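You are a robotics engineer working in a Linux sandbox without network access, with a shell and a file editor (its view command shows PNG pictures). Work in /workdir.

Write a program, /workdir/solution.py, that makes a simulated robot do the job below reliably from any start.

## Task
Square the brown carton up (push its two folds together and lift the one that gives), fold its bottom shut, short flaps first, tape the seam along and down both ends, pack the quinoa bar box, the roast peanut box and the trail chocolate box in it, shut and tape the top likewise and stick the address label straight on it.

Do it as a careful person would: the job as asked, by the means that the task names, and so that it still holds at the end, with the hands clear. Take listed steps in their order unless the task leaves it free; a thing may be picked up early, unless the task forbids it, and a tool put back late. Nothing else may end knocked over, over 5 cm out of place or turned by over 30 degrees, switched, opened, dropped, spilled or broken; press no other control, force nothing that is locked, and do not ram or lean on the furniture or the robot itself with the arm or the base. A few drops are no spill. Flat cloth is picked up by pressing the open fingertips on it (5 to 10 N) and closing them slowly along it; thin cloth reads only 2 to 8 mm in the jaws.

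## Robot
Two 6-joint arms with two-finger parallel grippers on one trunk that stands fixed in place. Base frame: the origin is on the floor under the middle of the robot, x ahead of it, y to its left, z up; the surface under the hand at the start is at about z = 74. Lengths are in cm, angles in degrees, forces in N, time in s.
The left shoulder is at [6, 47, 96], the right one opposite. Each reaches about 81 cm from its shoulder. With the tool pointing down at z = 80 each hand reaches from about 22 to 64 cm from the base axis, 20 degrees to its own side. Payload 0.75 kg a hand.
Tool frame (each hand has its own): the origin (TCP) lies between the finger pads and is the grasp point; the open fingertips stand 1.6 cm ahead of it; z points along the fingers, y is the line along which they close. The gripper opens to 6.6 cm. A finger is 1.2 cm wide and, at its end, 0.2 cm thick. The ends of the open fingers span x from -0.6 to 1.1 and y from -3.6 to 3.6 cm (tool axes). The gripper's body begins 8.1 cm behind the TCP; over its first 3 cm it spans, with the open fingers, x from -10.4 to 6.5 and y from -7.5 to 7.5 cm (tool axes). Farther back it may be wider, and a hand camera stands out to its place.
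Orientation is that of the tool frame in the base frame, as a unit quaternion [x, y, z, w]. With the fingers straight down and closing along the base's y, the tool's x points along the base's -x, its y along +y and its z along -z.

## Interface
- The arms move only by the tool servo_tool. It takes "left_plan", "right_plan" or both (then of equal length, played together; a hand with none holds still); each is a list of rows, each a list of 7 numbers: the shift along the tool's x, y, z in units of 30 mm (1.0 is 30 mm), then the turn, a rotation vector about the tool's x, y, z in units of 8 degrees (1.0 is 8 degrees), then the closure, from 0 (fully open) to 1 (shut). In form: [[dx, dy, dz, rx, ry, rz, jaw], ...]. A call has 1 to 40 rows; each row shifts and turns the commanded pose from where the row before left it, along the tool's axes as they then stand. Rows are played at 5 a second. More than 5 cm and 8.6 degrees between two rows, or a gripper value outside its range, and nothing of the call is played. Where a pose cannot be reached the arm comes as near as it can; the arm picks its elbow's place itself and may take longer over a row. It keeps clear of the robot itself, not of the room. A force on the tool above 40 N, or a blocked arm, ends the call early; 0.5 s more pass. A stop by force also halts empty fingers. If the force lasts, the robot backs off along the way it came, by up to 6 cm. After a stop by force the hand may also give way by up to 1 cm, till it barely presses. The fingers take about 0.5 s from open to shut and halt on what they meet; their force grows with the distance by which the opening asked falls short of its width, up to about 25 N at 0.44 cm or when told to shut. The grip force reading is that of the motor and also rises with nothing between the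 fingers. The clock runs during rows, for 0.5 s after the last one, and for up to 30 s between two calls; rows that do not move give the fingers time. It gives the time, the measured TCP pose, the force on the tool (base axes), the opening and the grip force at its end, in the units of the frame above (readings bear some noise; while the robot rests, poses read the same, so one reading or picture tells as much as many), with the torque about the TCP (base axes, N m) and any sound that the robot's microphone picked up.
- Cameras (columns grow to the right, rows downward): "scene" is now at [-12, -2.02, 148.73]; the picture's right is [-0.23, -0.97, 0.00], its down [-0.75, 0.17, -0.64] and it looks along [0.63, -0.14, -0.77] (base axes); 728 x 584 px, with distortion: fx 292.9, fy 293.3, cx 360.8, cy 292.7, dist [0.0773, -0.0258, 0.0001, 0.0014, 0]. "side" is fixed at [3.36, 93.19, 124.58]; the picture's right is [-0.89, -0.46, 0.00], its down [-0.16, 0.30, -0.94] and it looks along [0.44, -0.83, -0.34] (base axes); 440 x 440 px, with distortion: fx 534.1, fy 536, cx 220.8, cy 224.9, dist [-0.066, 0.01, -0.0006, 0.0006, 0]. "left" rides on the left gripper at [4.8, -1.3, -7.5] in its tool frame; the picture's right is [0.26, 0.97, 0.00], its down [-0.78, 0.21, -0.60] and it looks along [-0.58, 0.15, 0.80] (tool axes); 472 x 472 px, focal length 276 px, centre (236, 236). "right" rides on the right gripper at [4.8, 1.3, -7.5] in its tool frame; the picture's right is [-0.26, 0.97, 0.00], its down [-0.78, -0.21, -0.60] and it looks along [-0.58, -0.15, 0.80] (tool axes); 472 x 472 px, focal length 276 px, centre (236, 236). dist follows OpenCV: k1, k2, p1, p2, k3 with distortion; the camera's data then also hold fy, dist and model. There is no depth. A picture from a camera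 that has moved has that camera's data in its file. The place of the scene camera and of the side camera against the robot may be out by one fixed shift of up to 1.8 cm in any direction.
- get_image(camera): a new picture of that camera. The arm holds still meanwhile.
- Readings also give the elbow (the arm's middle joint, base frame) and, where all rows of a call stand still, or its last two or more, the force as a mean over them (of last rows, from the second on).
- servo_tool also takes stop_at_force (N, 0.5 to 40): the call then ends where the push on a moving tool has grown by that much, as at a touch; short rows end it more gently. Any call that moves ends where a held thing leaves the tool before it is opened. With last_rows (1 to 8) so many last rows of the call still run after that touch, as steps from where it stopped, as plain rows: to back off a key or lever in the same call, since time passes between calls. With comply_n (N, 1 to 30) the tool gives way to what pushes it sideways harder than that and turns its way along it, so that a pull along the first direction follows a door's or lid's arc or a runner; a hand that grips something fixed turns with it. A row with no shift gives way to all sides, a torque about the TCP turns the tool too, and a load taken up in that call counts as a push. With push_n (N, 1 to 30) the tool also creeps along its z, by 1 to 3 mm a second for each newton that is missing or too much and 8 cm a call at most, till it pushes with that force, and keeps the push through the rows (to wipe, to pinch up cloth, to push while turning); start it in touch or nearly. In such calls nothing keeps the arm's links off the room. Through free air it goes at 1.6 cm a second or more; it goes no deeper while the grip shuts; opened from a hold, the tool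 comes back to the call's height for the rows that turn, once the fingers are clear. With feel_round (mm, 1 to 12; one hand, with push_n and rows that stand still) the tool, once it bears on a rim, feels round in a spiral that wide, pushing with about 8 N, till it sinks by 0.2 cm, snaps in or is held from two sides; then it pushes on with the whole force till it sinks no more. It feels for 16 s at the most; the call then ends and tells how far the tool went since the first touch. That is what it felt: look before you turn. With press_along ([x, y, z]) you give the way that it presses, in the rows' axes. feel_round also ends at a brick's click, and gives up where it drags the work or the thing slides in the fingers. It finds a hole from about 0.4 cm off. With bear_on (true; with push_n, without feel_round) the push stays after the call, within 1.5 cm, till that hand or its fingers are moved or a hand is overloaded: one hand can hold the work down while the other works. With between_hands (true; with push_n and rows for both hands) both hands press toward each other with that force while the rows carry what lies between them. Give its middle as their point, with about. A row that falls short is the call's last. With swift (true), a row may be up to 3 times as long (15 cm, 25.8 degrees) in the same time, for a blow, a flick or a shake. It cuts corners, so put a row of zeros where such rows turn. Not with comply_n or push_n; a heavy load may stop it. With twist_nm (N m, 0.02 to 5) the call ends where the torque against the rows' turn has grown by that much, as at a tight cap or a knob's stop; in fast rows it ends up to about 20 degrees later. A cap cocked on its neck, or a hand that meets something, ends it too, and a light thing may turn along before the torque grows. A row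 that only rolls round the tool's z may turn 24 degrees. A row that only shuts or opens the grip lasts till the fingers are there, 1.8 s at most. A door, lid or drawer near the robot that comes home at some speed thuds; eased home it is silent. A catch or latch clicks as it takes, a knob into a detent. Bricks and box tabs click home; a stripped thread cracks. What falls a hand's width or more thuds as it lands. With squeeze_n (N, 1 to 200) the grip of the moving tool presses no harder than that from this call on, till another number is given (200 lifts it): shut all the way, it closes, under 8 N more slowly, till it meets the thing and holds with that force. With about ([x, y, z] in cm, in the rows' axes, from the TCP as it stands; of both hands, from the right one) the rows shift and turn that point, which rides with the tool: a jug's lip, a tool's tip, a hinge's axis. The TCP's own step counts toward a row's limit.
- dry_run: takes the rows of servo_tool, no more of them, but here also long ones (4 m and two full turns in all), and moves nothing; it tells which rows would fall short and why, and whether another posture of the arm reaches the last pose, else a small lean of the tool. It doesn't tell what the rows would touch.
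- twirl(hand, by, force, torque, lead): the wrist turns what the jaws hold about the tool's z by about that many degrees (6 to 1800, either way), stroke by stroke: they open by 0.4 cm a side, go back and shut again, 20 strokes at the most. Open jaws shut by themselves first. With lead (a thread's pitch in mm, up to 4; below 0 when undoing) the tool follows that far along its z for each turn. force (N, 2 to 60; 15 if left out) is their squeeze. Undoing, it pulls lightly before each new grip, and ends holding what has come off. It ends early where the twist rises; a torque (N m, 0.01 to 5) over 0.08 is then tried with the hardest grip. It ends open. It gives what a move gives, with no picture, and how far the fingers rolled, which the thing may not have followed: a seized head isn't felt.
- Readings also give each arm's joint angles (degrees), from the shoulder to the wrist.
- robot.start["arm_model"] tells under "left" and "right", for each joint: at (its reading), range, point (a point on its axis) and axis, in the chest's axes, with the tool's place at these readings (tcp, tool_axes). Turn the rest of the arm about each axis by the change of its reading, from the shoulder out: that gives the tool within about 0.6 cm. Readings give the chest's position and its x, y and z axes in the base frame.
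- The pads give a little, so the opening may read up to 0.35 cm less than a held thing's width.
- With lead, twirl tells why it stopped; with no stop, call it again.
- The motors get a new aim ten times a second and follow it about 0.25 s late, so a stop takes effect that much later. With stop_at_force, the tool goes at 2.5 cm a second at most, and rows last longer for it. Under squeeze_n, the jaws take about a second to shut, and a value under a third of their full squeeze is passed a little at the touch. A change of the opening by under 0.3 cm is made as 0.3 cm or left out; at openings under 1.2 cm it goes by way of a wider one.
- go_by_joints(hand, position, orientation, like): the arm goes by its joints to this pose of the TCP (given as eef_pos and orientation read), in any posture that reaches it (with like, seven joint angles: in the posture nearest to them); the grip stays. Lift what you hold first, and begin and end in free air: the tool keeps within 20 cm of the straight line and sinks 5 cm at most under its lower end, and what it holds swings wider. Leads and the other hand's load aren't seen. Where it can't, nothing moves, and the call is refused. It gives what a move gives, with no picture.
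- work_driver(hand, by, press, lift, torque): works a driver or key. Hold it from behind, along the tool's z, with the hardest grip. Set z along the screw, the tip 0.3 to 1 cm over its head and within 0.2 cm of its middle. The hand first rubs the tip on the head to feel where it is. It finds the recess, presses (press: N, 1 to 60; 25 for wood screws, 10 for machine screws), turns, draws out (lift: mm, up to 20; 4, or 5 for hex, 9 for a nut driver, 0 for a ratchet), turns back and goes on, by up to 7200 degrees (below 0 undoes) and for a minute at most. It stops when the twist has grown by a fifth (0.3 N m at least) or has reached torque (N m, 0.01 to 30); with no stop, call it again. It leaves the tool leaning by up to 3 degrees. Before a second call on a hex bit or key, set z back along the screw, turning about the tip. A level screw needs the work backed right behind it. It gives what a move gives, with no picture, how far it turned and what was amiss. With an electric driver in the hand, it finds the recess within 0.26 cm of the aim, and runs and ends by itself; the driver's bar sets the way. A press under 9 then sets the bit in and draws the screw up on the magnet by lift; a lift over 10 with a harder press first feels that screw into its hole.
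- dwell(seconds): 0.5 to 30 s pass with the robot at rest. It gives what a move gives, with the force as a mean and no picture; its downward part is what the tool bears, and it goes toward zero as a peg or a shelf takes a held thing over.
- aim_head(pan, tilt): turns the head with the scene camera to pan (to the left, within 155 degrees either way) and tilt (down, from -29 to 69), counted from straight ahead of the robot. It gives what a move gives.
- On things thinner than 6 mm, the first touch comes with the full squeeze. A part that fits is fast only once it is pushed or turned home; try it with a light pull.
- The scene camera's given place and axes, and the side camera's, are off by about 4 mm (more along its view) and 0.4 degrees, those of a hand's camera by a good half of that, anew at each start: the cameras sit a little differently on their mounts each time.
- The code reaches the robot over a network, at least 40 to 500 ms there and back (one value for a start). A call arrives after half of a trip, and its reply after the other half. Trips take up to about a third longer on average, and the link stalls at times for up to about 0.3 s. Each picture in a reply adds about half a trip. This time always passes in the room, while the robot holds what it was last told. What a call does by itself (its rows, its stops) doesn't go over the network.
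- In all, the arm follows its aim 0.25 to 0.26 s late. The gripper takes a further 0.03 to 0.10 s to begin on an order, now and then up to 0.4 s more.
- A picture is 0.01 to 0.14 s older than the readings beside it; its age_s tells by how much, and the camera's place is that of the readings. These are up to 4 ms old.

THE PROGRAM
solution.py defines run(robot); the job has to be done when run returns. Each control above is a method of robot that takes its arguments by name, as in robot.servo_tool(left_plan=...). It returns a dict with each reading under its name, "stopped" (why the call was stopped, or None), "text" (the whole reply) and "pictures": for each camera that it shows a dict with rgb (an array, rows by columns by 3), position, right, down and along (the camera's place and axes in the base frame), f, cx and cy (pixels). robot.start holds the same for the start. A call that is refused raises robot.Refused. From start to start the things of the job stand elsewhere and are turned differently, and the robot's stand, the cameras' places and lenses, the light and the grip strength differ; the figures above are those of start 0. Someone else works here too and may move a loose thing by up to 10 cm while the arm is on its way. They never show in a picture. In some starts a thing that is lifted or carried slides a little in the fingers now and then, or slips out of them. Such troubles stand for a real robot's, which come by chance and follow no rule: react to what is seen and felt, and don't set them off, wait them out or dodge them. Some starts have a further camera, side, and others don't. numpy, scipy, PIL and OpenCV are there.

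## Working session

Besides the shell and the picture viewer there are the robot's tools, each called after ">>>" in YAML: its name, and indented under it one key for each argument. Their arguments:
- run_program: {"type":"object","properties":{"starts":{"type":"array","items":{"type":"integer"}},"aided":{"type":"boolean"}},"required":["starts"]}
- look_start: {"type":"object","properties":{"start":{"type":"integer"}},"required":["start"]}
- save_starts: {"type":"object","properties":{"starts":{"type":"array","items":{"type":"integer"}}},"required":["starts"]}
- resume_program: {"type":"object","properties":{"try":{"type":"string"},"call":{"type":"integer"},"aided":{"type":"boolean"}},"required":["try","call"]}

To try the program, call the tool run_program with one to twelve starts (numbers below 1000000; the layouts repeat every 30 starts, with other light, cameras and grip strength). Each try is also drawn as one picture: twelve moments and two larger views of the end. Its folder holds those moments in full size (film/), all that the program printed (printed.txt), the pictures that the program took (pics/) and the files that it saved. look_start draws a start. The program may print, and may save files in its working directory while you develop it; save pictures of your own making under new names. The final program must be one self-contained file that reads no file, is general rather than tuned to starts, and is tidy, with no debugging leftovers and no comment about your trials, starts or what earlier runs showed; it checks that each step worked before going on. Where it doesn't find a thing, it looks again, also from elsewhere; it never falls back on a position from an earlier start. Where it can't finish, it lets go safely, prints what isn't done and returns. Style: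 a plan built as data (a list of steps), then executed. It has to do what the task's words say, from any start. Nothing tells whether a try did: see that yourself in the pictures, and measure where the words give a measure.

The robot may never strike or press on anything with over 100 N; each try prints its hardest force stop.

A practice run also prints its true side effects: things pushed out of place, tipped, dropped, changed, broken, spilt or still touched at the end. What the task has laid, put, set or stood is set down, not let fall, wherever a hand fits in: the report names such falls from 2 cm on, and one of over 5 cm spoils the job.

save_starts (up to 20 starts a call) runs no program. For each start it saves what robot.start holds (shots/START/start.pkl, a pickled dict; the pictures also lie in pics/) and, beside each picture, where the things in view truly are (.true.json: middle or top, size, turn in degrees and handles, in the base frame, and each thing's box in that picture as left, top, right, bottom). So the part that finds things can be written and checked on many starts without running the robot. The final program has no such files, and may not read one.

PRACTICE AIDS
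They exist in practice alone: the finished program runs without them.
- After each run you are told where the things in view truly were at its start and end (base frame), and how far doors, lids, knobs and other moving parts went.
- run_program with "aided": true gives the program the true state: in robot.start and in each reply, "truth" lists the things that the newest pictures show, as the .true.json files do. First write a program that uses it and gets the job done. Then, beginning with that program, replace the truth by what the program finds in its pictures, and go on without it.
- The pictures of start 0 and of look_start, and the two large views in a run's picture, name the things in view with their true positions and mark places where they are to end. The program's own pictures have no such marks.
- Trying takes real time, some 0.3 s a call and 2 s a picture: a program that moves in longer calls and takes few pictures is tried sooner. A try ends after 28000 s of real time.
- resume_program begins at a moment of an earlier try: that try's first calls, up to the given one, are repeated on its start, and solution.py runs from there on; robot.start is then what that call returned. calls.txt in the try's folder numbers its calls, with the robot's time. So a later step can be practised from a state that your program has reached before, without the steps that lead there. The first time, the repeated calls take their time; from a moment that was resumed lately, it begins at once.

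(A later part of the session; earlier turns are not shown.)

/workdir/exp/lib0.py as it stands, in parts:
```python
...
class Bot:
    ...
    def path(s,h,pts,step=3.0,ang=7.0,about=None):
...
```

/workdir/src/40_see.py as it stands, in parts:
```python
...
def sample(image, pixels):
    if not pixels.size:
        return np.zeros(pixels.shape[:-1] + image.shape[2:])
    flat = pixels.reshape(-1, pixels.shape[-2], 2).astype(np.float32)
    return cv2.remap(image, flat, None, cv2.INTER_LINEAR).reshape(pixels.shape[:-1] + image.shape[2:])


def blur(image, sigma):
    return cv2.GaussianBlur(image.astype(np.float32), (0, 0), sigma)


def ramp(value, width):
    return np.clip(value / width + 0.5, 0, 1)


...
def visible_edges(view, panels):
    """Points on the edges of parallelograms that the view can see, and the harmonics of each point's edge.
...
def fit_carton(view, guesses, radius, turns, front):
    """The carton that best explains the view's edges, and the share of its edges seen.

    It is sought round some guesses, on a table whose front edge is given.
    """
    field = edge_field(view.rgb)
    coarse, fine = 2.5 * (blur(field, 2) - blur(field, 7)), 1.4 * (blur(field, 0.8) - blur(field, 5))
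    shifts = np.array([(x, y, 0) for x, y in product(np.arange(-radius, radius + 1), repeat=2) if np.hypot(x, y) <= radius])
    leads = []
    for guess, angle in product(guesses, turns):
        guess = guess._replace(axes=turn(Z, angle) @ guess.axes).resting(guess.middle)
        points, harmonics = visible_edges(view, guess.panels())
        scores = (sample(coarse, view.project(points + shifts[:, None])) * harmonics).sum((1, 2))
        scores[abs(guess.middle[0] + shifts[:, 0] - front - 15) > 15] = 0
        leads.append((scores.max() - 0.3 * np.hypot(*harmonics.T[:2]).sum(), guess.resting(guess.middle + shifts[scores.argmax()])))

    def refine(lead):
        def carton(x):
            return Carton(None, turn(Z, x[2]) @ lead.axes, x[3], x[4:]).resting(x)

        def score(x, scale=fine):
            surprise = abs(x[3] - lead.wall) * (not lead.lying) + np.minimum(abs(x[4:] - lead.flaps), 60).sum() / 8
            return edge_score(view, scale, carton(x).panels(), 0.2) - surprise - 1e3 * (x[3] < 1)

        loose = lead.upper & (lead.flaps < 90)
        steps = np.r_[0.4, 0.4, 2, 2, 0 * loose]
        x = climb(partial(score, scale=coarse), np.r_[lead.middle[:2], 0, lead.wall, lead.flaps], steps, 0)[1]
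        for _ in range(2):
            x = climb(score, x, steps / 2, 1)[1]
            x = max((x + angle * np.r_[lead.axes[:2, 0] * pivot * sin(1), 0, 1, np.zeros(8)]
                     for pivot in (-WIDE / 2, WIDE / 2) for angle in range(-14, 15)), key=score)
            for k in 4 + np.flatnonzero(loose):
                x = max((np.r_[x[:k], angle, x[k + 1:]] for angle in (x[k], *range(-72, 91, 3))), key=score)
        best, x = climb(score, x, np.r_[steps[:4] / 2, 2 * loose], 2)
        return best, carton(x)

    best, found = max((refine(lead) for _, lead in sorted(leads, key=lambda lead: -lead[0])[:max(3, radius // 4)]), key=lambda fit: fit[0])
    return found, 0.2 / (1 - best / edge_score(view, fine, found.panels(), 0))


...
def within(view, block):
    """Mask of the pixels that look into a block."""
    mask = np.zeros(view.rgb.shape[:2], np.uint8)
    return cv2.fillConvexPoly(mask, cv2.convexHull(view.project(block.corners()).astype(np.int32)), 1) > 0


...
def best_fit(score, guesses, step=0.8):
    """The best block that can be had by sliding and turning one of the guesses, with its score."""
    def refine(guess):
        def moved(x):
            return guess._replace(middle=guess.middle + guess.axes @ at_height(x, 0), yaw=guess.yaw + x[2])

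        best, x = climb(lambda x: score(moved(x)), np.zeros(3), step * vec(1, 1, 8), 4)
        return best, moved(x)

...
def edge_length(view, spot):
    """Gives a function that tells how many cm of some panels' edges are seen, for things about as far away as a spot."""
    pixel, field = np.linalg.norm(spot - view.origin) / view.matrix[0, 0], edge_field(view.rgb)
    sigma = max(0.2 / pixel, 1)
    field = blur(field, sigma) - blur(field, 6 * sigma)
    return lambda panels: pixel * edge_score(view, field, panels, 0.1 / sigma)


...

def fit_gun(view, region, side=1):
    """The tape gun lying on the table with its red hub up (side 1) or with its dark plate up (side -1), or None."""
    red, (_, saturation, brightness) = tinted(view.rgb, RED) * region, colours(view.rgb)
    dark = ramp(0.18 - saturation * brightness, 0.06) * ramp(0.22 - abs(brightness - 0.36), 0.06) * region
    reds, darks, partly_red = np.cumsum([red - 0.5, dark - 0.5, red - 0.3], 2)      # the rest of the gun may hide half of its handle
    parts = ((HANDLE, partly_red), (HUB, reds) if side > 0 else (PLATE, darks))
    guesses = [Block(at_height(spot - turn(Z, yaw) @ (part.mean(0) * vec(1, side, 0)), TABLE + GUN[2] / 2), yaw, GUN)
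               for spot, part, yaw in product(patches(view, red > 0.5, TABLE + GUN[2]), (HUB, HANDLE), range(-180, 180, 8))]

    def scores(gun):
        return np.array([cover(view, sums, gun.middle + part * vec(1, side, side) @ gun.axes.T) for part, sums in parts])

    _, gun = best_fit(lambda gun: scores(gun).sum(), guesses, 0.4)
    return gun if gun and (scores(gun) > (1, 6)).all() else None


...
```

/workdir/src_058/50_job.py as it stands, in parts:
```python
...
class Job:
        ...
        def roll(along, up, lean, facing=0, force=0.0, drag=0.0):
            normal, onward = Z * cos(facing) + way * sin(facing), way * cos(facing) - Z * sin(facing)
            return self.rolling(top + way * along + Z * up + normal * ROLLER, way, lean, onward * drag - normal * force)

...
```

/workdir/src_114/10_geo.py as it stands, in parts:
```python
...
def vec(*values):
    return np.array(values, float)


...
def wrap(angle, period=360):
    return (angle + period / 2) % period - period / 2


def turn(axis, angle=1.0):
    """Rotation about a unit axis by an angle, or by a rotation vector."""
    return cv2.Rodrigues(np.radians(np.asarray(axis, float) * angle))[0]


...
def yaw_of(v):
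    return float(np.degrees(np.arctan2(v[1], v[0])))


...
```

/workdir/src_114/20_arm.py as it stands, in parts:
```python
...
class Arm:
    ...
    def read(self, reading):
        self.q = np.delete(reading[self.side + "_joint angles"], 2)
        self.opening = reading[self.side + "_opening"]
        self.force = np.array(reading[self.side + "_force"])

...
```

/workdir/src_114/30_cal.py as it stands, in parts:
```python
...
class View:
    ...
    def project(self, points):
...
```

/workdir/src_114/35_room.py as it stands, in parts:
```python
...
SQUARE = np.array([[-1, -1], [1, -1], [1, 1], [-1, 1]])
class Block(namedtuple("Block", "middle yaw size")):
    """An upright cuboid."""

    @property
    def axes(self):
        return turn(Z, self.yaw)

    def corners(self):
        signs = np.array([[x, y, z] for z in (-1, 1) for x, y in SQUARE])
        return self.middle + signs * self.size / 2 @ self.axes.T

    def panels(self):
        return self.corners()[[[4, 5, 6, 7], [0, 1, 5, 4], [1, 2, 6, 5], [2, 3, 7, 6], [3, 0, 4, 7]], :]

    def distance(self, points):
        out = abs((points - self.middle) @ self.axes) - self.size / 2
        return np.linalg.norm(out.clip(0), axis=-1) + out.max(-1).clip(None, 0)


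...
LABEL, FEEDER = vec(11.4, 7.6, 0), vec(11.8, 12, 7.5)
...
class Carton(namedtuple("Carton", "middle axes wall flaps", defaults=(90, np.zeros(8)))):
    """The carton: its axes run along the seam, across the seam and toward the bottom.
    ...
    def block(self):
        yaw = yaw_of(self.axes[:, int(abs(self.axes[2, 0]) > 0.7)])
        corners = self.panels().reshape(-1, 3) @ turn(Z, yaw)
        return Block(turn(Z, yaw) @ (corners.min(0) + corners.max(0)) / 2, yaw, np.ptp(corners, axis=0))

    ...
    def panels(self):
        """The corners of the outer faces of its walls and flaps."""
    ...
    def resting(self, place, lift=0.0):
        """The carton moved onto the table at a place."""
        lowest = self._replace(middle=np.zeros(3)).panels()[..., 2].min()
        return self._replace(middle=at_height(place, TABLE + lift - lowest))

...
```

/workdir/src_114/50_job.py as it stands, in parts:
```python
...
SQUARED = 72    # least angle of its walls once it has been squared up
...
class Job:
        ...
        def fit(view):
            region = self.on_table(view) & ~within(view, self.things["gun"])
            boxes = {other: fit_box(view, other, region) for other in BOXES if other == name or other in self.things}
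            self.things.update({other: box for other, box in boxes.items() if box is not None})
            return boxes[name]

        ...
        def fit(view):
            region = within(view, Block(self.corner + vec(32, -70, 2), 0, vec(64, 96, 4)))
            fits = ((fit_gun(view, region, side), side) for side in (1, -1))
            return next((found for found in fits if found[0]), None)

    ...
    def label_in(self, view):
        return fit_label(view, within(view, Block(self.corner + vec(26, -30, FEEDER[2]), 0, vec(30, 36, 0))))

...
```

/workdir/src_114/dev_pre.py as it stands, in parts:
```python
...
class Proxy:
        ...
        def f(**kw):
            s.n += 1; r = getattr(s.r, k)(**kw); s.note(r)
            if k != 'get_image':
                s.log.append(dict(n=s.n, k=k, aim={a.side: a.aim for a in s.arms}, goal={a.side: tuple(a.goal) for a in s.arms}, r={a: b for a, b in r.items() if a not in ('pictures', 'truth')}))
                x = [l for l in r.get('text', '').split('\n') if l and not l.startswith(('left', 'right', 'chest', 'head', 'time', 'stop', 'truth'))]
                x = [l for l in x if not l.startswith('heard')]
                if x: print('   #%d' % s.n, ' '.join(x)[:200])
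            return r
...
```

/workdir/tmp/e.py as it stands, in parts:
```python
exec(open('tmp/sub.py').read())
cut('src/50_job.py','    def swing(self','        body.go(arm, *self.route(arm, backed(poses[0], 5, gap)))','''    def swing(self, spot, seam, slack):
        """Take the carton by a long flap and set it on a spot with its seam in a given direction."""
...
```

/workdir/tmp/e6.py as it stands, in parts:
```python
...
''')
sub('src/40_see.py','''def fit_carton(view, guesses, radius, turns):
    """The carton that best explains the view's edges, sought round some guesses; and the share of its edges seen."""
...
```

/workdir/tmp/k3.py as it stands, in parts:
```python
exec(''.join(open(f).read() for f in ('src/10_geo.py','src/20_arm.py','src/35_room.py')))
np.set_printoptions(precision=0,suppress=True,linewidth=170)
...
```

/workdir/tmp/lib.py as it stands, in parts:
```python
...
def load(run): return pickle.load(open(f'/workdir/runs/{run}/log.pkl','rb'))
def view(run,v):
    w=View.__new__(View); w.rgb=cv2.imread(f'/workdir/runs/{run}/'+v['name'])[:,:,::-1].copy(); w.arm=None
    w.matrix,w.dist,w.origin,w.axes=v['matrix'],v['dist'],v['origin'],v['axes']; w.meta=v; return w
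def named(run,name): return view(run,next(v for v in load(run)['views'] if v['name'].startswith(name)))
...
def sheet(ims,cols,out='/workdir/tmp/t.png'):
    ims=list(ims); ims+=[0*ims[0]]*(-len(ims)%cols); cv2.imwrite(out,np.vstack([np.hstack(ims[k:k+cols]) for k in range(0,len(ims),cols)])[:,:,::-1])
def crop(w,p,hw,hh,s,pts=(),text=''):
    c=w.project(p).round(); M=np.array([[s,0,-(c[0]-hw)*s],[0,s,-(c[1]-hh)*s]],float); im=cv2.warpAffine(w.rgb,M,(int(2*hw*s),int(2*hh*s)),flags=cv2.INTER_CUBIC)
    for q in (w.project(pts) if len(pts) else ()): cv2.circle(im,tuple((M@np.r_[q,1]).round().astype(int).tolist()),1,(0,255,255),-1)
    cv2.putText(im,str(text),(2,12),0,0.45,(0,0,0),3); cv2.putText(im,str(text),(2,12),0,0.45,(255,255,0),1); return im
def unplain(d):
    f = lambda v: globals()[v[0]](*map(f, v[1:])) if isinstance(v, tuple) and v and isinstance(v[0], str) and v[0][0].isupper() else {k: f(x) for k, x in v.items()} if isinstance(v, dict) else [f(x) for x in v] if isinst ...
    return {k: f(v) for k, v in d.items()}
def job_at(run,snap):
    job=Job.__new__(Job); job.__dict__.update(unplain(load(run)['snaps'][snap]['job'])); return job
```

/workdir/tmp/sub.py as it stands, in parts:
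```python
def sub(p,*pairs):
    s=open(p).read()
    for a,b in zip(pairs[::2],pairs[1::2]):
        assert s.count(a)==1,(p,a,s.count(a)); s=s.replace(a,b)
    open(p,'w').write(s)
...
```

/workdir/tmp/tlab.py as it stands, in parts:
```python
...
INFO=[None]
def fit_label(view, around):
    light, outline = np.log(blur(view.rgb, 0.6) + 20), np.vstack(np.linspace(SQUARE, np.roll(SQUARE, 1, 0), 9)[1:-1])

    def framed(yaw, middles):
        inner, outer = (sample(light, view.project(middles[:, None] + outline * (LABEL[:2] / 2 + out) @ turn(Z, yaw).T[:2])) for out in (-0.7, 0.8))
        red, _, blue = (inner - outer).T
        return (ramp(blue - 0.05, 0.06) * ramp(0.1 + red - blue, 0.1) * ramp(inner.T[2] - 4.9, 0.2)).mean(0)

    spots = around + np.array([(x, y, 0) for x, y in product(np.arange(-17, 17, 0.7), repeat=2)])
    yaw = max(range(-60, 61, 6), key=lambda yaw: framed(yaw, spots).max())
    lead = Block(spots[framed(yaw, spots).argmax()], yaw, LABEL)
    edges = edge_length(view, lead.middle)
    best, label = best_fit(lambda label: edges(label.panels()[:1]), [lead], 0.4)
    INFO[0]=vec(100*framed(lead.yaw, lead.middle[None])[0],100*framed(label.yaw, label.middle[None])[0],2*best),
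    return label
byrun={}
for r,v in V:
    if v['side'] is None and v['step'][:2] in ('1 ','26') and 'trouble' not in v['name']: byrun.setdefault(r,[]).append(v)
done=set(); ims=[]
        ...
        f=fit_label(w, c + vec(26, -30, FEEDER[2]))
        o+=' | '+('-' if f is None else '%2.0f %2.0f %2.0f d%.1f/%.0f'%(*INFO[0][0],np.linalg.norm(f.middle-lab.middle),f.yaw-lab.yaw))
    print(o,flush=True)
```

```bash
cd /workdir && python3 - <<'E'
import sys; sys.path.insert(0,'tmp')
from sub import sub, cut
s=open('src/40_see.py').read()
a=s.index('def fit_label'); b=s.index('def fit_gun')
s=s[:a]+'''def fit_label(view, around):
    """The label on its grey feeder, sought round a spot, or None: all along its outline it is lighter than what lies outside, and no bluer."""
    light, outline = np.log(blur(view.rgb, 0.6) + 20), np.vstack(np.linspace(SQUARE, np.roll(SQUARE, 1, 0), 9)[1:-1])
    spots = around + np.array([(x, y, 0) for x, y in product(np.arange(-17, 17, 0.7), repeat=2)])

    def lead(yaw):
        inner, outer = (sample(light, view.project(spots[:, None] + outline * (LABEL[:2] / 2 + out) @ turn(Z, yaw).T[:2])).T for out in (-0.7, 0.8))
        red, green, blue = inner - outer
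        shares = (ramp(green - 0.04, 0.05) * ramp(0.1 + red - blue, 0.1) * ramp(inner[2] - 4.9, 0.2)).mean(0)
        return shares.max(), Block(spots[shares.argmax()], yaw, LABEL)

    share, label = max(map(lead, range(-60, 61, 6)), key=lambda fit: fit[0])
    edges = edge_length(view, label.middle)
    length, label = best_fit(lambda label: edges(label.panels()[:1]), [label], 0.4)
    return label if share + length / 50 > 0.98 else None


'''+s[b:]
open('src/40_see.py','w').write(s)
sub('src/50_job.py','fit_label(view, within(view, Block(self.corner + vec(26, -30, FEEDER[2]), 0, vec(30, 36, 0))))','fit_label(view, self.corner + vec(26, -30, FEEDER[2]))')
s=open('tmp/tlab.py').read()
a=s.index('def fit_label'); b=s.index('byrun={}')
s=s[:a]+'''src=open('/workdir/src/40_see.py').read(); src=src[src.index('def fit_label'):src.index('def fit_gun')].replace('    return label if share','    INFO[0]=vec(share*100,2*length,share*100+2*length),; return label\\n    return label if share'); exec(src)
for n in ('562l','565r'):
    j=job_at('114_start73','5'); f=fit_label(named('114_start73',n), j.corner + vec(26, -30, FEEDER[2])); print(n,INFO[0],f.middle-j.things['label'].middle,f.yaw-j.things['label'].yaw)
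for r,n in (('114_start354','256l'),('114_start354','259r'),('114_start373','409l'),('114_start373','412r')):
    j=job_at(r,'5'); f=fit_label(named(r,n), j.corner + vec(26, -30, FEEDER[2])); print(n,INFO[0],f.middle-j.things['label'].middle,f.yaw-j.things['label'].yaw)
'''+s[b:]
s=s.replace("'%2.0f %2.0f %2.0f d%.1f/%.0f'%(*INFO[0][0],","'%3.0f d%.1f/%.0f'%(INFO[0][0][2],")
open('tmp/tlab.py','w').write(s)
E
time python3 tmp/tlab.py
```

```text
562l (array([34.3,  6.9, 41.2]),) [ 9.2 17.2  0. ] -20.799999999999997
565r (array([54.5, 14.1, 68.6]),) [14.5 -3.8  0. ] 18.8
256l (array([54.8, -0.3, 54.5]),) [-8.2 11.9  0. ] -0.6000000000000019
259r (array([45.1,  9.6, 54.7]),) [ 14.9 -15.7   0. ] 18.799999999999997
409l (array([28.6,  0.8, 29.5]),) [ 9.1 17.4  0. ] -2.7999999999999927
412r (array([49.2, -3.1, 46.1]),) [13.8 -6.7  0. ] -61.599999999999994
114_start73 | 116 d0.0/0 | 115 d0.0/0 | 115 d0.0/-0 | 115 d0.0/0 |  89 d0.1/-1 |  87 d0.1/-1
114_start72 | 121 d0.1/0 | 121 d0.0/0 |  67 d21.4/-6 |  61 d10.6/3
114_start375 | 122 d0.1/0 | 120 d0.0/0 |  35 d17.6/-46 |  49 d14.4/16
114_start344 | 116 d0.1/0 | 114 d0.1/0 |  73 d15.5/-1 |  60 d15.7/30
114_start320 | 122 d0.0/0 | 120 d0.0/0 |  80 d10.1/-0 |  59 d14.0/-0 | 115 d0.1/0 |  66 d3.0/1
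114_start319 | 121 d0.0/0 | 121 d0.0/0 |  51 d13.8/6 |  63 d14.2/0
114_start318 | 124 d0.1/0 | 120 d0.1/0 |  46 d15.7/64 |  57 d15.6/60
114_start310 | 125 d0.0/0 | 125 d0.0/0 |  51 d15.1/18 |  73 d14.5/11
114_start309 | 114 d0.0/0 | 114 d0.0/0 |  49 d19.6/29 |  66 d3.1/2 |  89 d0.2/-0 |  64 d3.1/2
114_start301 | 118 d0.1/-0 | 119 d0.1/-1 |  70 d13.4/-20 |  57 d14.9/-4
106_start86 | 124 d0.0/1 | 119 d0.0/1 |  64 d16.6/12 |  71 d14.4/30
106_start85 | 123 d0.1/-0 | 124 d0.1/-0 |  69 d17.6/-2 |  61 d14.7/26
106_start79 | 121 d0.0/-0 | 120 d0.0/-0 |  48 d13.7/27 |  58 d14.2/-1
106_start78 | 126 d0.0/-0 | 126 d0.0/-0 |  56 d11.0/-23 |  51 d12.4/-14
106_start67 | 122 d0.0/0 | 122 d0.0/0 |  63 d8.4/43 |  58 d11.3/66
106_start66 | 120 d0.0/-0 | 119 d0.1/0 |  67 d6.2/13 |  75 d3.3/2
106_start65 | 125 d0.1/0 | 123 d0.1/0 |  66 d9.2/-18 |  62 d10.0/-1
106_start61 | 123 d0.1/0 | 123 d0.1/0 |  80 d14.0/-17 |  55 d17.9/24
106_start60 | 118 d0.1/0 | 120 d0.1/0 |  69 d12.3/90 |  73 d12.2/90
097_start54 | 120 d0.2/-0 | 120 d0.2/0 |  55 d14.1/-3 |  66 d14.6/25
097_start53 | 114 d0.0/-0 | 107 d0.0/-0 |  56 d15.4/32 |  54 d14.6/29
097_start52 | 115 d0.0/0 | 114 d0.0/0 |  75 d19.2/1 |  55 d14.5/27
097_start51 | 123 d0.1/0 | 123 d0.1/0 |  69 d15.7/39 |  66 d14.1/29
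097_start49 | 127 d0.0/-0 | 125 d0.0/-0 |  54 d14.4/8 |  62 d14.1/-1
097_start40 | 124 d0.0/0 | 125 d0.0/0 |  51 d14.3/-63 |  74 d3.2/-1
097_start39 | 119 d0.1/0 | 117 d0.1/0 |  71 d13.7/91 |  61 d12.6/-0
097_start38 | 120 d0.0/0 | 118 d0.0/0 |  63 d17.3/-20 |  73 d3.0/-0
097_start34 | 121 d0.0/0 | 119 d0.0/0 |  56 d15.1/-11 |  56 d14.9/56
097_start32 | 123 d0.0/0 | 123 d0.0/0 |  62 d13.2/16 |  79 d14.1/8
096_start18 | 122 d0.0/0 |  51 d15.6/58 |  53 d15.8/55
089_start20 | 125 d0.2/0 | 126 d0.2/0 |  54 d15.5/29 |  67 d14.1/-3
089_start19 | 122 d0.0/0 | 122 d0.0/0 |  48 d14.4/10 |  62 d14.2/1
089_start17 | 121 d0.1/-1 | 121 d0.1/-0 |  71 d13.9/2 |  60 d9.4/-5
089_start16 | 126 d0.0/0 | 125 d0.0/-0 |  61 d18.4/14 |  57 d13.2/23
088_start15 | 120 d23.3/48 | 119 d23.2/48 |  64 d37.3/62 |  63 d37.2/62
088_start14 | 124 d0.0/1 | 123 d0.0/0 |  77 d15.9/-1 |  55 d14.2/61
087_start13 | 123 d0.1/-0 |  77 d14.6/3 |  77 d14.7/2
real	0m34.519s
user	0m33.854s
sys	0m0.828s
```

```bash
cd /workdir && sed -i 's|share + length / 50 > 0.98|share + length / 50 > 0.85|' src/40_see.py && python3 tmp/tile.py tmp/a.png 4 0.75 runs/114_start73/562l.png runs/114_start73/565r.png runs/114_start373/409l.png runs/114_start373/412r.png
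```

```text
(354, 1416, 3)
```

View /workdir/tmp/a.png

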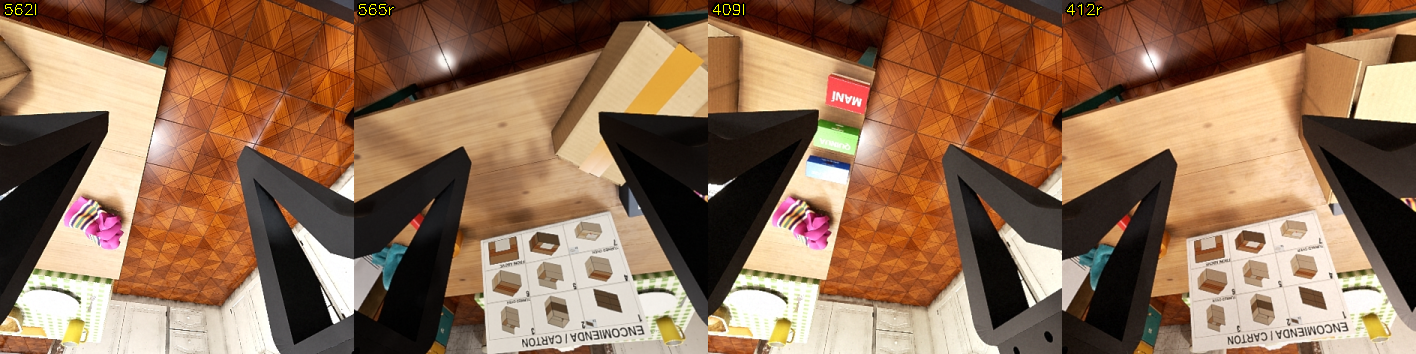

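```bash
cd /workdir && for r in runs/114_start* runs/106_start*; do echo -n "$(basename $r) "; awk '/-- 14/{f=1} /-- 15/{f=0} f&&$2=="carton"{for(i=1;i<NF;i++) if($i=="q") printf "%s ", $(i+1)}' $r/notes.txt; echo -n " | min: "; awk '$2=="--"{s=$3} $2=="carton"{for(i=1;i<NF;i++) if($i=="q" && $(i+1)<0.42) printf "%s:%s ", s,$(i+1)}' $r/notes.txt | cut -c1-120; echo; done | grep .
cat > tmp/q.py <<'E'
from lib import *
run='114_start373'; w=named(run,'406s'); W=unplain(w.meta['world']); print(W['hoped'],W['flaps']); print({k:(v.get('now')) for k,v in named(run,'409l').meta['truth'].items()})
c=W['hoped'][0]._replace(flaps=W['flaps'])
f,q=fit_carton(w,[c],2,range(-8,9,4),W['corner'][0]); print(f,q)
ims=[]
for k in (c,f):
    pts,h=visible_edges(w,k.panels()); ims.append(crop(w,c.middle,50,65,5,pts))
ims.append(crop(w,c.middle,50,65,5))
sheet(ims,3)
E
python3 tmp/q.py
```

```text
114_start301 0.48 0.47 0.44  | min: 13:0.40 
114_start309 0.47 0.38 0.38 0.44  | min: 1:0.41 1:0.41 5:0.41 5:0.41 13:0.38 14:0.38 14:0.38 19:0.38 19:0.38 25:0.36 
114_start310 0.58 0.59 0.48  | min: 
114_start318 0.51 0.43 0.47  | min: 13:0.37 25:0.41 
114_start319 0.52 0.51 0.48  | min: 13:0.38 
114_start320 0.52 0.42 0.42 0.45  | min: 26:0.40 
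114_start344 0.51 0.47 0.40 0.40  | min: 14:0.40 14:0.40 
114_start354  | min: 
114_start373 0.52 0.23 0.23 0.23 0.26 0.43 0.32 0.21 0.34 0.23 0.26 0.23 0.26 0.42 0.42 0.22 0.32 0.22 0.26 0.23 0.26 0.45 0.49 0.31 0.44  | min: 14:0.23 14:0.23 14:0.23 14:0.26 14:0.32 14:0.21 14:0.34 14:0.23 14:0.26 14:0.23 14:0.26 14:0.22 14:0.32 14:0.22 14:0.26 
114_start375 0.53 0.41 0.41 0.48  | min: 14:0.41 14:0.41 
114_start72 0.51 0.36 0.36 0.50  | min: 14:0.36 14:0.36 
114_start73 0.46 0.29 0.29 0.44  | min: 1:0.37 1:0.37 5:0.37 5:0.37 5:0.40 5:0.40 5:0.39 5:0.39 5:0.40 5:0.40 14:0.29 14:0.29 
106_start60 0.52 0.51 0.48 0.48 0.43  | min: 6:0.40 6:0.41 7:0.41 13:0.41 19:0.40 19:0.40 25:0.38 
106_start61 0.50 0.36 0.36 0.44  | min: 13:0.38 13:0.37 13:0.39 14:0.36 14:0.36 19:0.40 19:0.40 
106_start63  | min: 
106_start65 0.50 0.48 0.44  | min: 13:0.41 13:0.40 19:0.37 19:0.37 
106_start66 0.48 0.48 0.45  | min: 19:0.37 19:0.37 
106_start67 0.52 0.52 0.51  | min: 
106_start72  | min: 
106_start73  | min: 1:0.37 1:0.37 1:0.37 1:0.37 
106_start78 0.52 0.49 0.47  | min: 
106_start79 0.50 0.46 0.47  | min: 13:0.40 25:0.41 
106_start85 0.53 0.49 0.46  | min: 
106_start86 0.55 0.48 0.52  | min: 
[Carton(middle=array([44. , -8. , 85.8]), axes=array([[-0. , -0.1,  1. ],
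       [ 0. , -1. , -0.1],
       [ 1. ,  0. ,  0. ]]), wall=np.float64(86.75), flaps=array([90., 90., 90., 90.,  0.,  0.,  0.,  0.]))] [90. 90. 90. 90.  0.  0.  0.  0.]
{'brown carton': None, 'quinoa bar box': None, 'inside': None, 'roast peanut box': None, 'trail chocolate box': None, 'address label': None, 'front top flap': 1.3, 'right top flap': 0.1, 'right wall': 87.4, 'front bottom flap': 90.3}
Carton(middle=array([44.8, -9.4, 85.3]), axes=array([[-0. , -0.2,  1. ],
       [ 0. , -1. , -0.2],
       [ 1. ,  0. ,  0. ]]), wall=np.float64(90.0), flaps=array([90., 90., 90., 90.,  0.,  0.,  0.,  0.])) 0.2192636643665536
```

View /workdir/tmp/t.png

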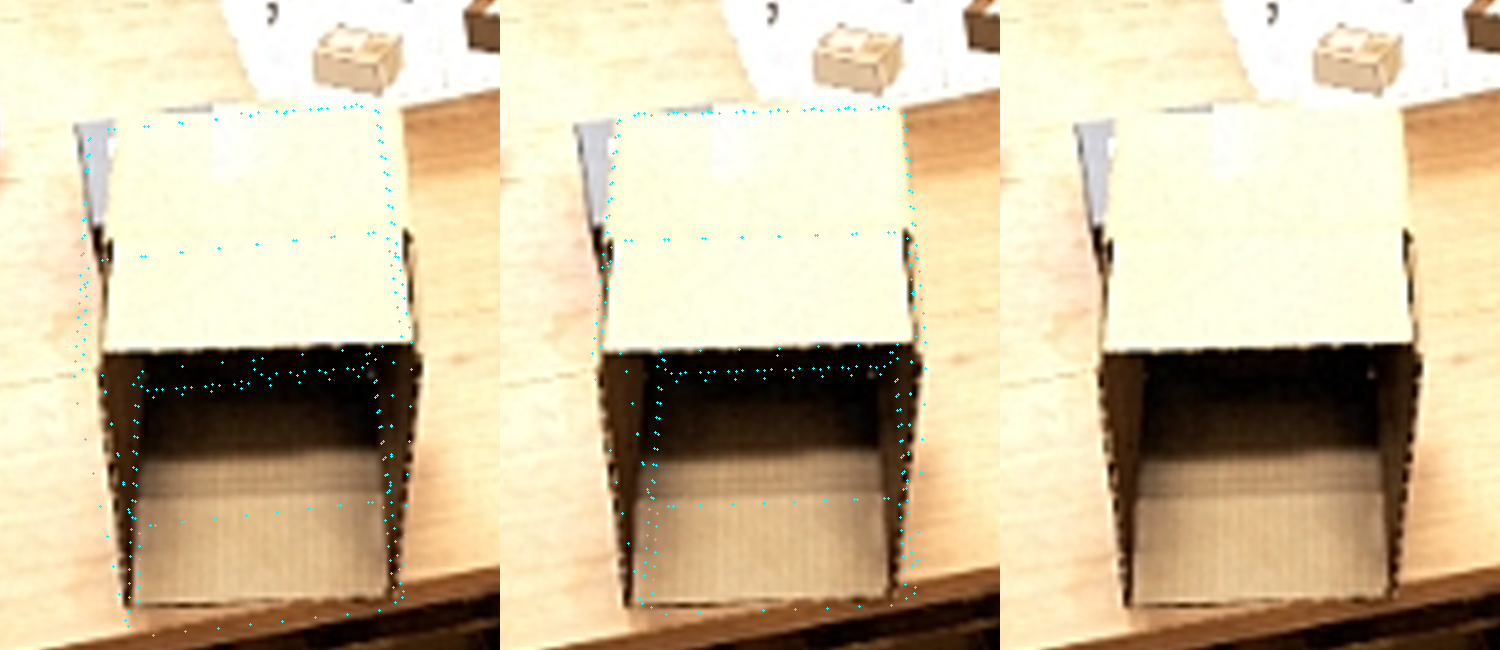

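```bash
cd /workdir && python3 - <<'E'
import sys; sys.path.insert(0,'tmp')
from sub import sub, cut
sub('src/40_see.py','''        loose = lead.upper & (lead.flaps < 90)
        steps = np.r_[0.4, 0.4, 2, 2, 0 * loose]
''','''        loose, sideways = (lead.flaps < 90) & lead.upper, (lead.flaps < 90) & (abs(lead.axes[2, 0]) > 0.7)
        steps = np.r_[0.4, 0.4, 2, 2, 6 * sideways]
''','''np.r_[steps[:4] / 2, 2 * loose], 2)''','''np.r_[steps[:4] / 2, 2 * (loose | sideways)], 2)''')
E
cat > tmp/q.py <<'E'
from lib import *
V=pickle.load(open('/workdir/tmp/allviews.pkl','rb')); seen=set(); ims=[]
for run,v in V:
    if run[:3] not in ('114','106') or not v['step'].startswith('14') or 'trouble' in v['name']: continue
    W=unplain(v['world'])
    if not W['hoped'] or abs(W['hoped'][0].axes[2,0])<0.7 or (run in seen and '373' not in run): continue
    seen.add(run); w=view(run,v)
    G=[g._replace(flaps=W['flaps']) for g in [W['carton']]+W['hoped']]
    f,q=fit_carton(w,G,12,range(-24,25,4),W['corner'][0]); T=(v['truth'] or {}).get('brown carton')
    print(run,v['name'],'%.2f'%q,f.middle-G[1].middle,round(f.block().yaw),round(f.wall),f.flaps[4:],T and T['yaw'],flush=True)
    if '73' in run and v['side'] is None and len(ims)<3: ims.append(crop(w,f.middle,50,65,5,visible_edges(w,f.panels())[0]))
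sheet(ims,3)
E
python3 tmp/q.py
```

```text
106_start60 305s.png 0.53 [-2.8  0.  -0.1] -85 90 [ 4.5 -2.   0.5  3. ] -85.0
106_start61 417s.png 0.43 [0.2 0.1 0. ] -101 87 [ 8.  -4.5  5.   0. ] -98.0
106_start65 311s.png 0.50 [-1.6 -0.1 -0.2] -90 89 [ 2.  -1.5  0.   4.5] -88.0
106_start66 310s.png 0.49 [-0.5 -0.4 -0.3] -93 90 [-1.5  1.   0.   2.5] -91.0
106_start67 305s.png 0.56 [ 0.6 -0.4 -0.4] -101 90 [-3.5 13.5  1.5  3. ] -101.0
106_start78 302s.png 0.53 [ 1.3  0.  -0.1] -102 89 [ 2.5  8.5 -0.5  4.5] -101.0
106_start79 329s.png 0.47 [ 0.1 -0.2 -0.4] -98 90 [0.  1.5 0.5 3.5] -98.0
106_start85 305s.png 0.52 [ 0.5 -0.4 -0.1] -105 88 [2.5 4.5 1.5 2. ] -105.0
106_start86 312s.png 0.54 [ 0.7 -0.8 -0.1] -103 89 [-1.5 11.   3.5 -0.5] -103.0
114_start301 306s.png 0.51 [-0.4 -0.4 -0.3] -103 89 [ 2.  12.  -1.   7.5] -101.0
114_start309 315s.png 0.39 [ 0.8 -0.4 -0.3] -98 90 [1.5 0.5 1.  4.5] -97.0
114_start310 351s.png 0.64 [ 0.9 -0.2 -0.1] -104 90 [3.  4.5 2.  4. ] -103.0
114_start318 295s.png 0.46 [ 1.3 -0.2 -0.3] -102 89 [ 1.5 -1.   0.   6. ] -102.0
114_start319 315s.png 0.54 [ 0.  -0.  -0.2] -100 90 [3.  0.5 0.5 4.5] -99.0
114_start320 307s.png 0.46 [ 0.5 -0.4 -0.1] -102 88 [2.  9.5 1.5 2.5] -101.0
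114_start344 318s.png 0.50 [ 0.6 -0.5  0. ] -103 87 [ 3.  -1.5  3.5  3.5] -100.0
114_start373 406s.png 0.29 [ 1.7 -0.6  0.6] -101 90 [ 6.  -5.  15.5 -7.5] -99.0
114_start373 407s.png 0.28 [ 1.6 -1.2  0.5] -101 90 [ 0.   0.  15.5 -7. ] -99.0
114_start373 409l.png 0.48 [ 0.7 -0.6 -0.4] -100 90 [ 2.  0.  0. 14.] -99.0
114_start373 412r.png 0.25 [0.  0.1 0. ] -111 87 [ 0.  17.5 -1.  25.5] -99.0
114_start373 420s.png 0.29 [-7.1 -0.2  0.2] -105 86 [-1.5  6.   9.   8. ] -99.0
114_start373 421s.png 0.28 [-7.4  0.1  0.5] -108 83 [0.  4.5 8.5 8. ] -99.0
114_start373 423l.png 0.41 [-9.   1.  -0.2] -101 90 [ 0.5  0.   0.  -2. ] -99.0
114_start373 426r.png 0.32 [ 0.6  0.  -0.3] -96 91 [-2.   5.  -3.  13.5] -99.0
114_start373 434s.png 0.29 [-7.1 -0.1  0.1] -104 86 [-3.   6.5  9.   8.5] -99.0
114_start373 435s.png 0.28 [ 1.6 -1.1  0.5] -102 90 [ 2.5 -2.  15.5 -7. ] -99.0
114_start373 437l.png 0.48 [ 0.4 -0.6 -0.1] -102 87 [4.  0.  0.  4.5] -99.0
114_start375 297s.png 0.48 [ 1.1 -0.5  0.1] -104 88 [ 2.5  5.5  7.5 -1.5] -102.0
114_start72 308s.png 0.42 [ 1.1 -0.7 -0.4] -101 90 [ 1.5 11.5  5.5  0. ] -98.0
114_start73 317s.png 0.39 [ 1.3 -0.8 -0.2] -101 90 [3.5 8.  5.5 1. ] -99.0
```

View /workdir/tmp/t.png

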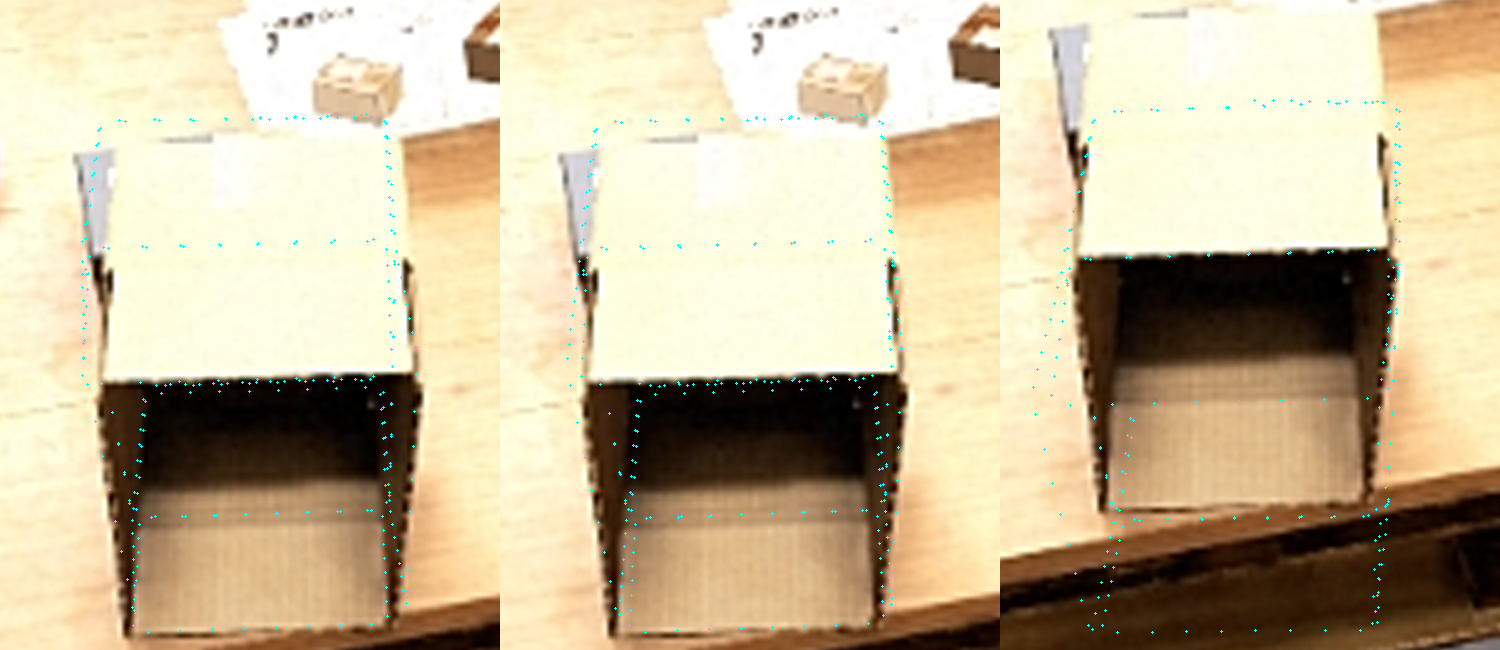

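```bash
cd /workdir && python3 - <<'E'
import sys; sys.path.insert(0,'tmp')
from sub import sub, cut
sub('src/40_see.py','''            return Carton(None, turn(Z, x[2]) @ lead.axes, x[3], x[4:]).resting(x)
''','''            lean = wrap(yaw_of(lead.axes[2]) + 90 - x[3], 180) * lead.on_end
            return Carton(None, turn(Z, x[2]) @ lead.axes @ turn(Z, lean), x[3], x[4:]).resting(x)
''','''(lead.flaps < 90) & (abs(lead.axes[2, 0]) > 0.7)''','''(lead.flaps < 90) & lead.on_end''')
sub('src/35_room.py','''    @property
    def upper(self):''','''    @property
    def on_end(self):
        return abs(self.axes[2, 0]) > 0.7

    @property
    def upper(self):''','''int(abs(self.axes[2, 0]) > 0.7)''','int(self.on_end)')
E
python3 tmp/q.py
```

```text
106_start60 305s.png 0.64 [-2.7 -0.1 -0.2] -85 88 [5.5 0.5 0.5 3. ] -85.0
106_start61 417s.png 0.52 [ 0.4  0.1 -0.4] -99 88 [3. 0. 4. 0.] -98.0
106_start65 311s.png 0.63 [-1.4  0.1 -0.4] -89 88 [ 0.  -0.5 -0.5  4. ] -88.0
106_start66 310s.png 0.61 [-0.5  0.  -0.3] -92 87 [1.  0.  0.5 3. ] -91.0
106_start67 305s.png 0.61 [ 0.7  0.  -0.4] -101 88 [1.  8.5 1.  3. ] -101.0
106_start78 302s.png 0.59 [ 1.5  0.2 -0.3] -101 88 [ 0.5 -0.5 -1.   4.5] -101.0
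106_start79 329s.png 0.63 [ 0.2  0.2 -0.4] -98 88 [ 2.  -0.5  0.   4. ] -98.0
106_start85 305s.png 0.54 [ 0.6 -0.3 -0.5] -105 89 [3.  4.  1.  3.5] -105.0
106_start86 312s.png 0.58 [ 1.  -0.5 -0.3] -103 88 [1.  1.  4.5 0. ] -103.0
114_start301 306s.png 0.61 [-0.1 -0.2 -0.4] -102 88 [ 2.   9.5 -1.   5.5] -101.0
114_start309 315s.png 0.53 [ 0.8  0.1 -0.4] -97 87 [ 2.5 -1.   0.5  5. ] -97.0
114_start310 351s.png 0.65 [ 1.  -0.1 -0.2] -104 90 [2. 4. 2. 4.] -103.0
114_start318 295s.png 0.57 [ 1.4  0.2 -0.4] -101 88 [ 1.5 -0.5  0.   6. ] -102.0
114_start319 315s.png 0.58 [ 0.1  0.1 -0.2] -100 89 [1.5 1.5 1.  3.5] -99.0
114_start320 307s.png 0.48 [ 0.9 -0.4 -0.3] -101 90 [2.  9.5 3.  0.5] -101.0
114_start344 318s.png 0.53 [ 1.1 -0.4 -0.4] -102 88 [ 1.5 -0.5  4.5  0. ] -100.0
114_start373 406s.png 0.38 [ 1.7 -0.8 -0.5] -99 87 [0.5 0.  7.5 0. ] -99.0
114_start373 407s.png 0.38 [ 1.7 -0.8 -0.4] -99 87 [ 0.   0.5  7.  -0.5] -99.0
114_start373 409l.png 0.36 [ 0.9 -1.3 -0.5] -102 87 [12.5  0.   0.   4. ] -99.0
114_start373 412r.png 0.28 [ 0.2  0.4 -0.5] -109 87 [ 0. -1. 10. 11.] -99.0
114_start373 420s.png 0.38 [ 1.7 -0.8 -0.5] -99 87 [0.  0.5 7.5 0. ] -99.0
114_start373 421s.png 0.38 [ 1.8 -0.8 -0.5] -99 87 [0.5 0.  7.5 0. ] -99.0
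114_start373 423l.png 0.42 [-8.8  0.6 -0.4] -98 89 [-6.  0.  0.  0.] -99.0
114_start373 426r.png 0.34 [ 0.6  0.  -0.4] -96 89 [-2.  11.5 -2.   9. ] -99.0
114_start373 434s.png 0.37 [ 1.8 -0.9 -0.4] -100 87 [ 1. -1.  8.  0.] -99.0
114_start373 435s.png 0.42 [-6.3  0.5 -0.5] -99 87 [10.5 12.  12.   0.5] -99.0
114_start373 437l.png 0.48 [ 0.8 -1.3 -0.4] -100 86 [ 1.5  0.   0.  10. ] -99.0
114_start375 297s.png 0.51 [ 1.4 -0.3 -0.3] -103 89 [ 2.5  6.   7.  -0.5] -102.0
114_start72 308s.png 0.46 [ 1.2 -0.1 -0.4] -99 88 [ 2.  -2.   4.5  0.5] -98.0
114_start73 317s.png 0.39 [ 1.5 -0.7 -0.2] -100 89 [0.5 7.  6.5 0. ] -99.0
```

View /workdir/tmp/t.png

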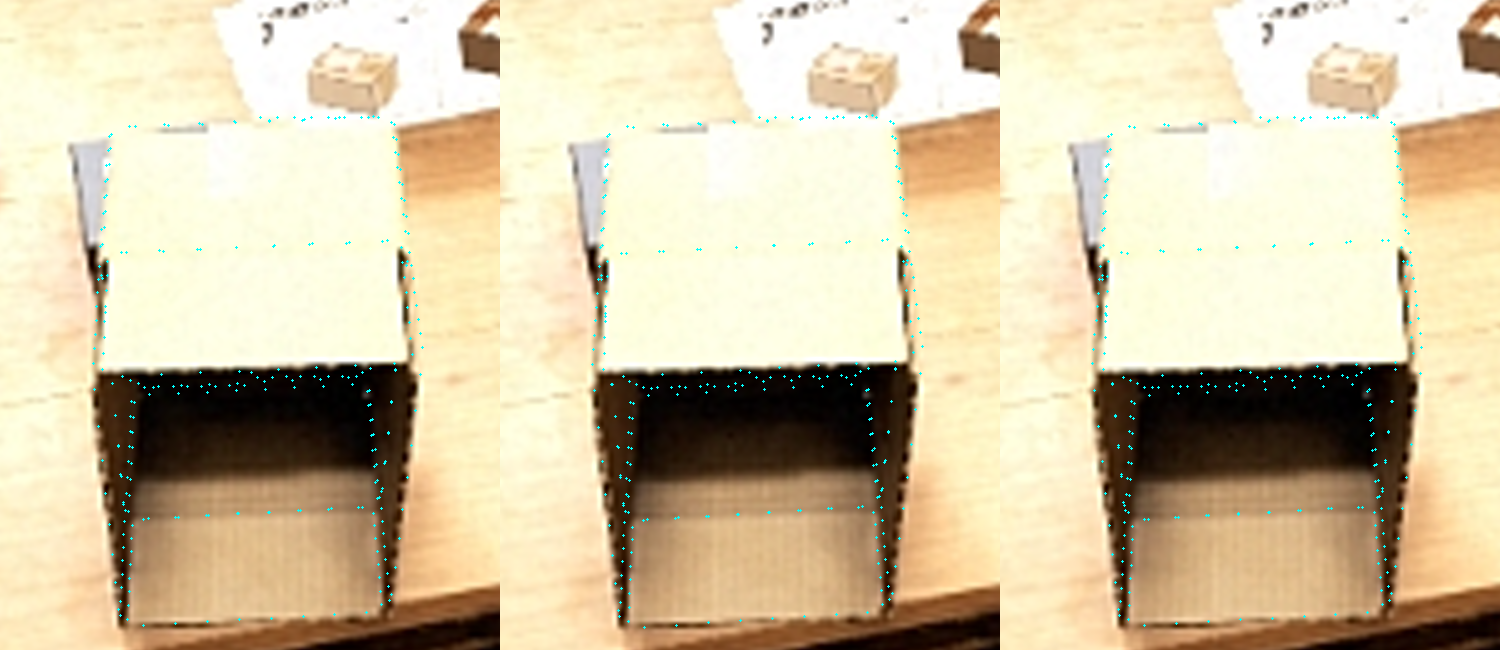

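```bash
cd /workdir && python3 - <<'E'
import sys; sys.path.insert(0,'tmp')
from sub import sub, cut
sub('src/40_see.py','''    leads = []
    for guess, angle''','''
    def doubt(way):
        return np.interp(np.linalg.norm(way, axis=-1), [2.5, 6], [0, 24])

    leads = []
    for guess, angle''','''* harmonics).sum((1, 2))
''','''* harmonics).sum((1, 2)) - doubt(shifts)
''','''    best, found = max((refine(lead) for _, lead in sorted(leads, key=lambda lead: -lead[0])[:max(3, radius // 4)]), key=lambda fit: fit[0])
''','''    fits = [refine(lead) for _, lead in sorted(leads, key=lambda lead: -lead[0])[:max(3, radius // 4)]]
    best, found = max(fits, key=lambda fit: fit[0] - doubt([fit[1].middle - guess.middle for guess in guesses]).min())
''')
E
cat > tmp/tc.py <<'E'
# regression of find_carton: src_114 against src
from lib import *
import lib
OLD={}; exec(''.join(open(f).read() for f in sorted(glob.glob('/workdir/src_114/[0-8]*.py'))),OLD)
V=pickle.load(open('/workdir/tmp/allviews.pkl','rb')); seen=set(); part=int(sys.argv[1]); k=0
import re
for run,v in V[::-1]:
    st=v['step'][:2].strip(); s=run.split('start')[1]
    if v['side'] is not None or not re.fullmatch(r'\d+s.png',v['name']) or int(run[:3])<88: continue
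    W=unplain(v['world'])
    if W['carton'] is None: continue
    N=open(f'/workdir/runs/{run}/notes.txt').read(); m=re.search(r'#%d carton \[(.*?)\] yaw (\S+) wall (\S+) q (\S+)'%int(v['name'][:3]),N)
    if not m or st in ('13','25','26'): continue
    if not (st=='1' and s not in seen or st in('5','6','14') and run in('114_start73','114_start373','114_start309','114_start320')): continue
    if st=='1': seen.add(s)
    k+=1
    if k%2!=part: continue
    G=[g._replace(wall=wall,flaps=W['flaps']) for g in [W['carton']]+W['hoped'] for wall in ((2, 14, 24, 40, 60, 78, 90) if g.lying and g.wall < SQUARED else (g.wall,))]
    f,q=fit_carton(view(run,v),G,12,range(-24,25,4),W['corner'][0]); d=np.linalg.norm(f.middle-vec(*map(float,m[1].split())))
    print('DIFF' if d>0.6 else 'same',run,v['name'],st,'%.2f'%q,m[4],'d %.1f'%d,'off %.1f'%min(np.linalg.norm((f.middle-g.middle)[:2]) for g in G),round(f.wall),m[3],flush=True)
E
(python3 tmp/tc.py 0 > tmp/tc0.txt 2>&1 &  python3 tmp/tc.py 1 > tmp/tc1.txt 2>&1; wait); cat tmp/tc?.txt | grep -c same; cat tmp/tc?.txt | grep -v same; cat tmp/tc?.txt | awk '$10>5' | head -20
```

```text
83
DIFF 114_start373 435s.png 14 0.37 0.23 d 8.8 off 1.8 87 86
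DIFF 114_start373 421s.png 14 0.38 0.23 d 9.1 off 2.0 87 85
DIFF 114_start373 407s.png 14 0.38 0.23 d 9.1 off 1.9 87 85
DIFF 114_start373 448s.png 14 0.41 0.31 d 7.0 off 10.4 87 93
DIFF 114_start373 434s.png 14 0.38 0.22 d 0.7 off 1.8 87 90
DIFF 114_start373 420s.png 14 0.38 0.23 d 9.1 off 1.9 87 85
DIFF 114_start373 406s.png 14 0.38 0.23 d 8.9 off 1.9 87 86
same 114_start73 129s.png 5 0.43 0.43 d 0.1 off 8.6 90 90
same 106_start66 031s.png 1 0.55 0.55 d 0.1 off 5.4 1 1
same 097_start47 031s.png 1 0.49 0.49 d 0.1 off 5.3 1 1
same 097_start32 031s.png 1 0.56 0.56 d 0.1 off 6.8 1 1
DIFF 114_start373 448s.png 14 0.41 0.31 d 7.0 off 10.4 87 93
same 114_start373 134s.png 5 0.50 0.50 d 0.1 off 8.3 90 90
same 114_start320 113s.png 5 0.49 0.49 d 0.1 off 8.4 92 92
same 114_start309 129s.png 5 0.43 0.43 d 0.1 off 9.0 92 92
same 089_start17 031s.png 1 0.47 0.47 d 0.0 off 5.3 1 1
```

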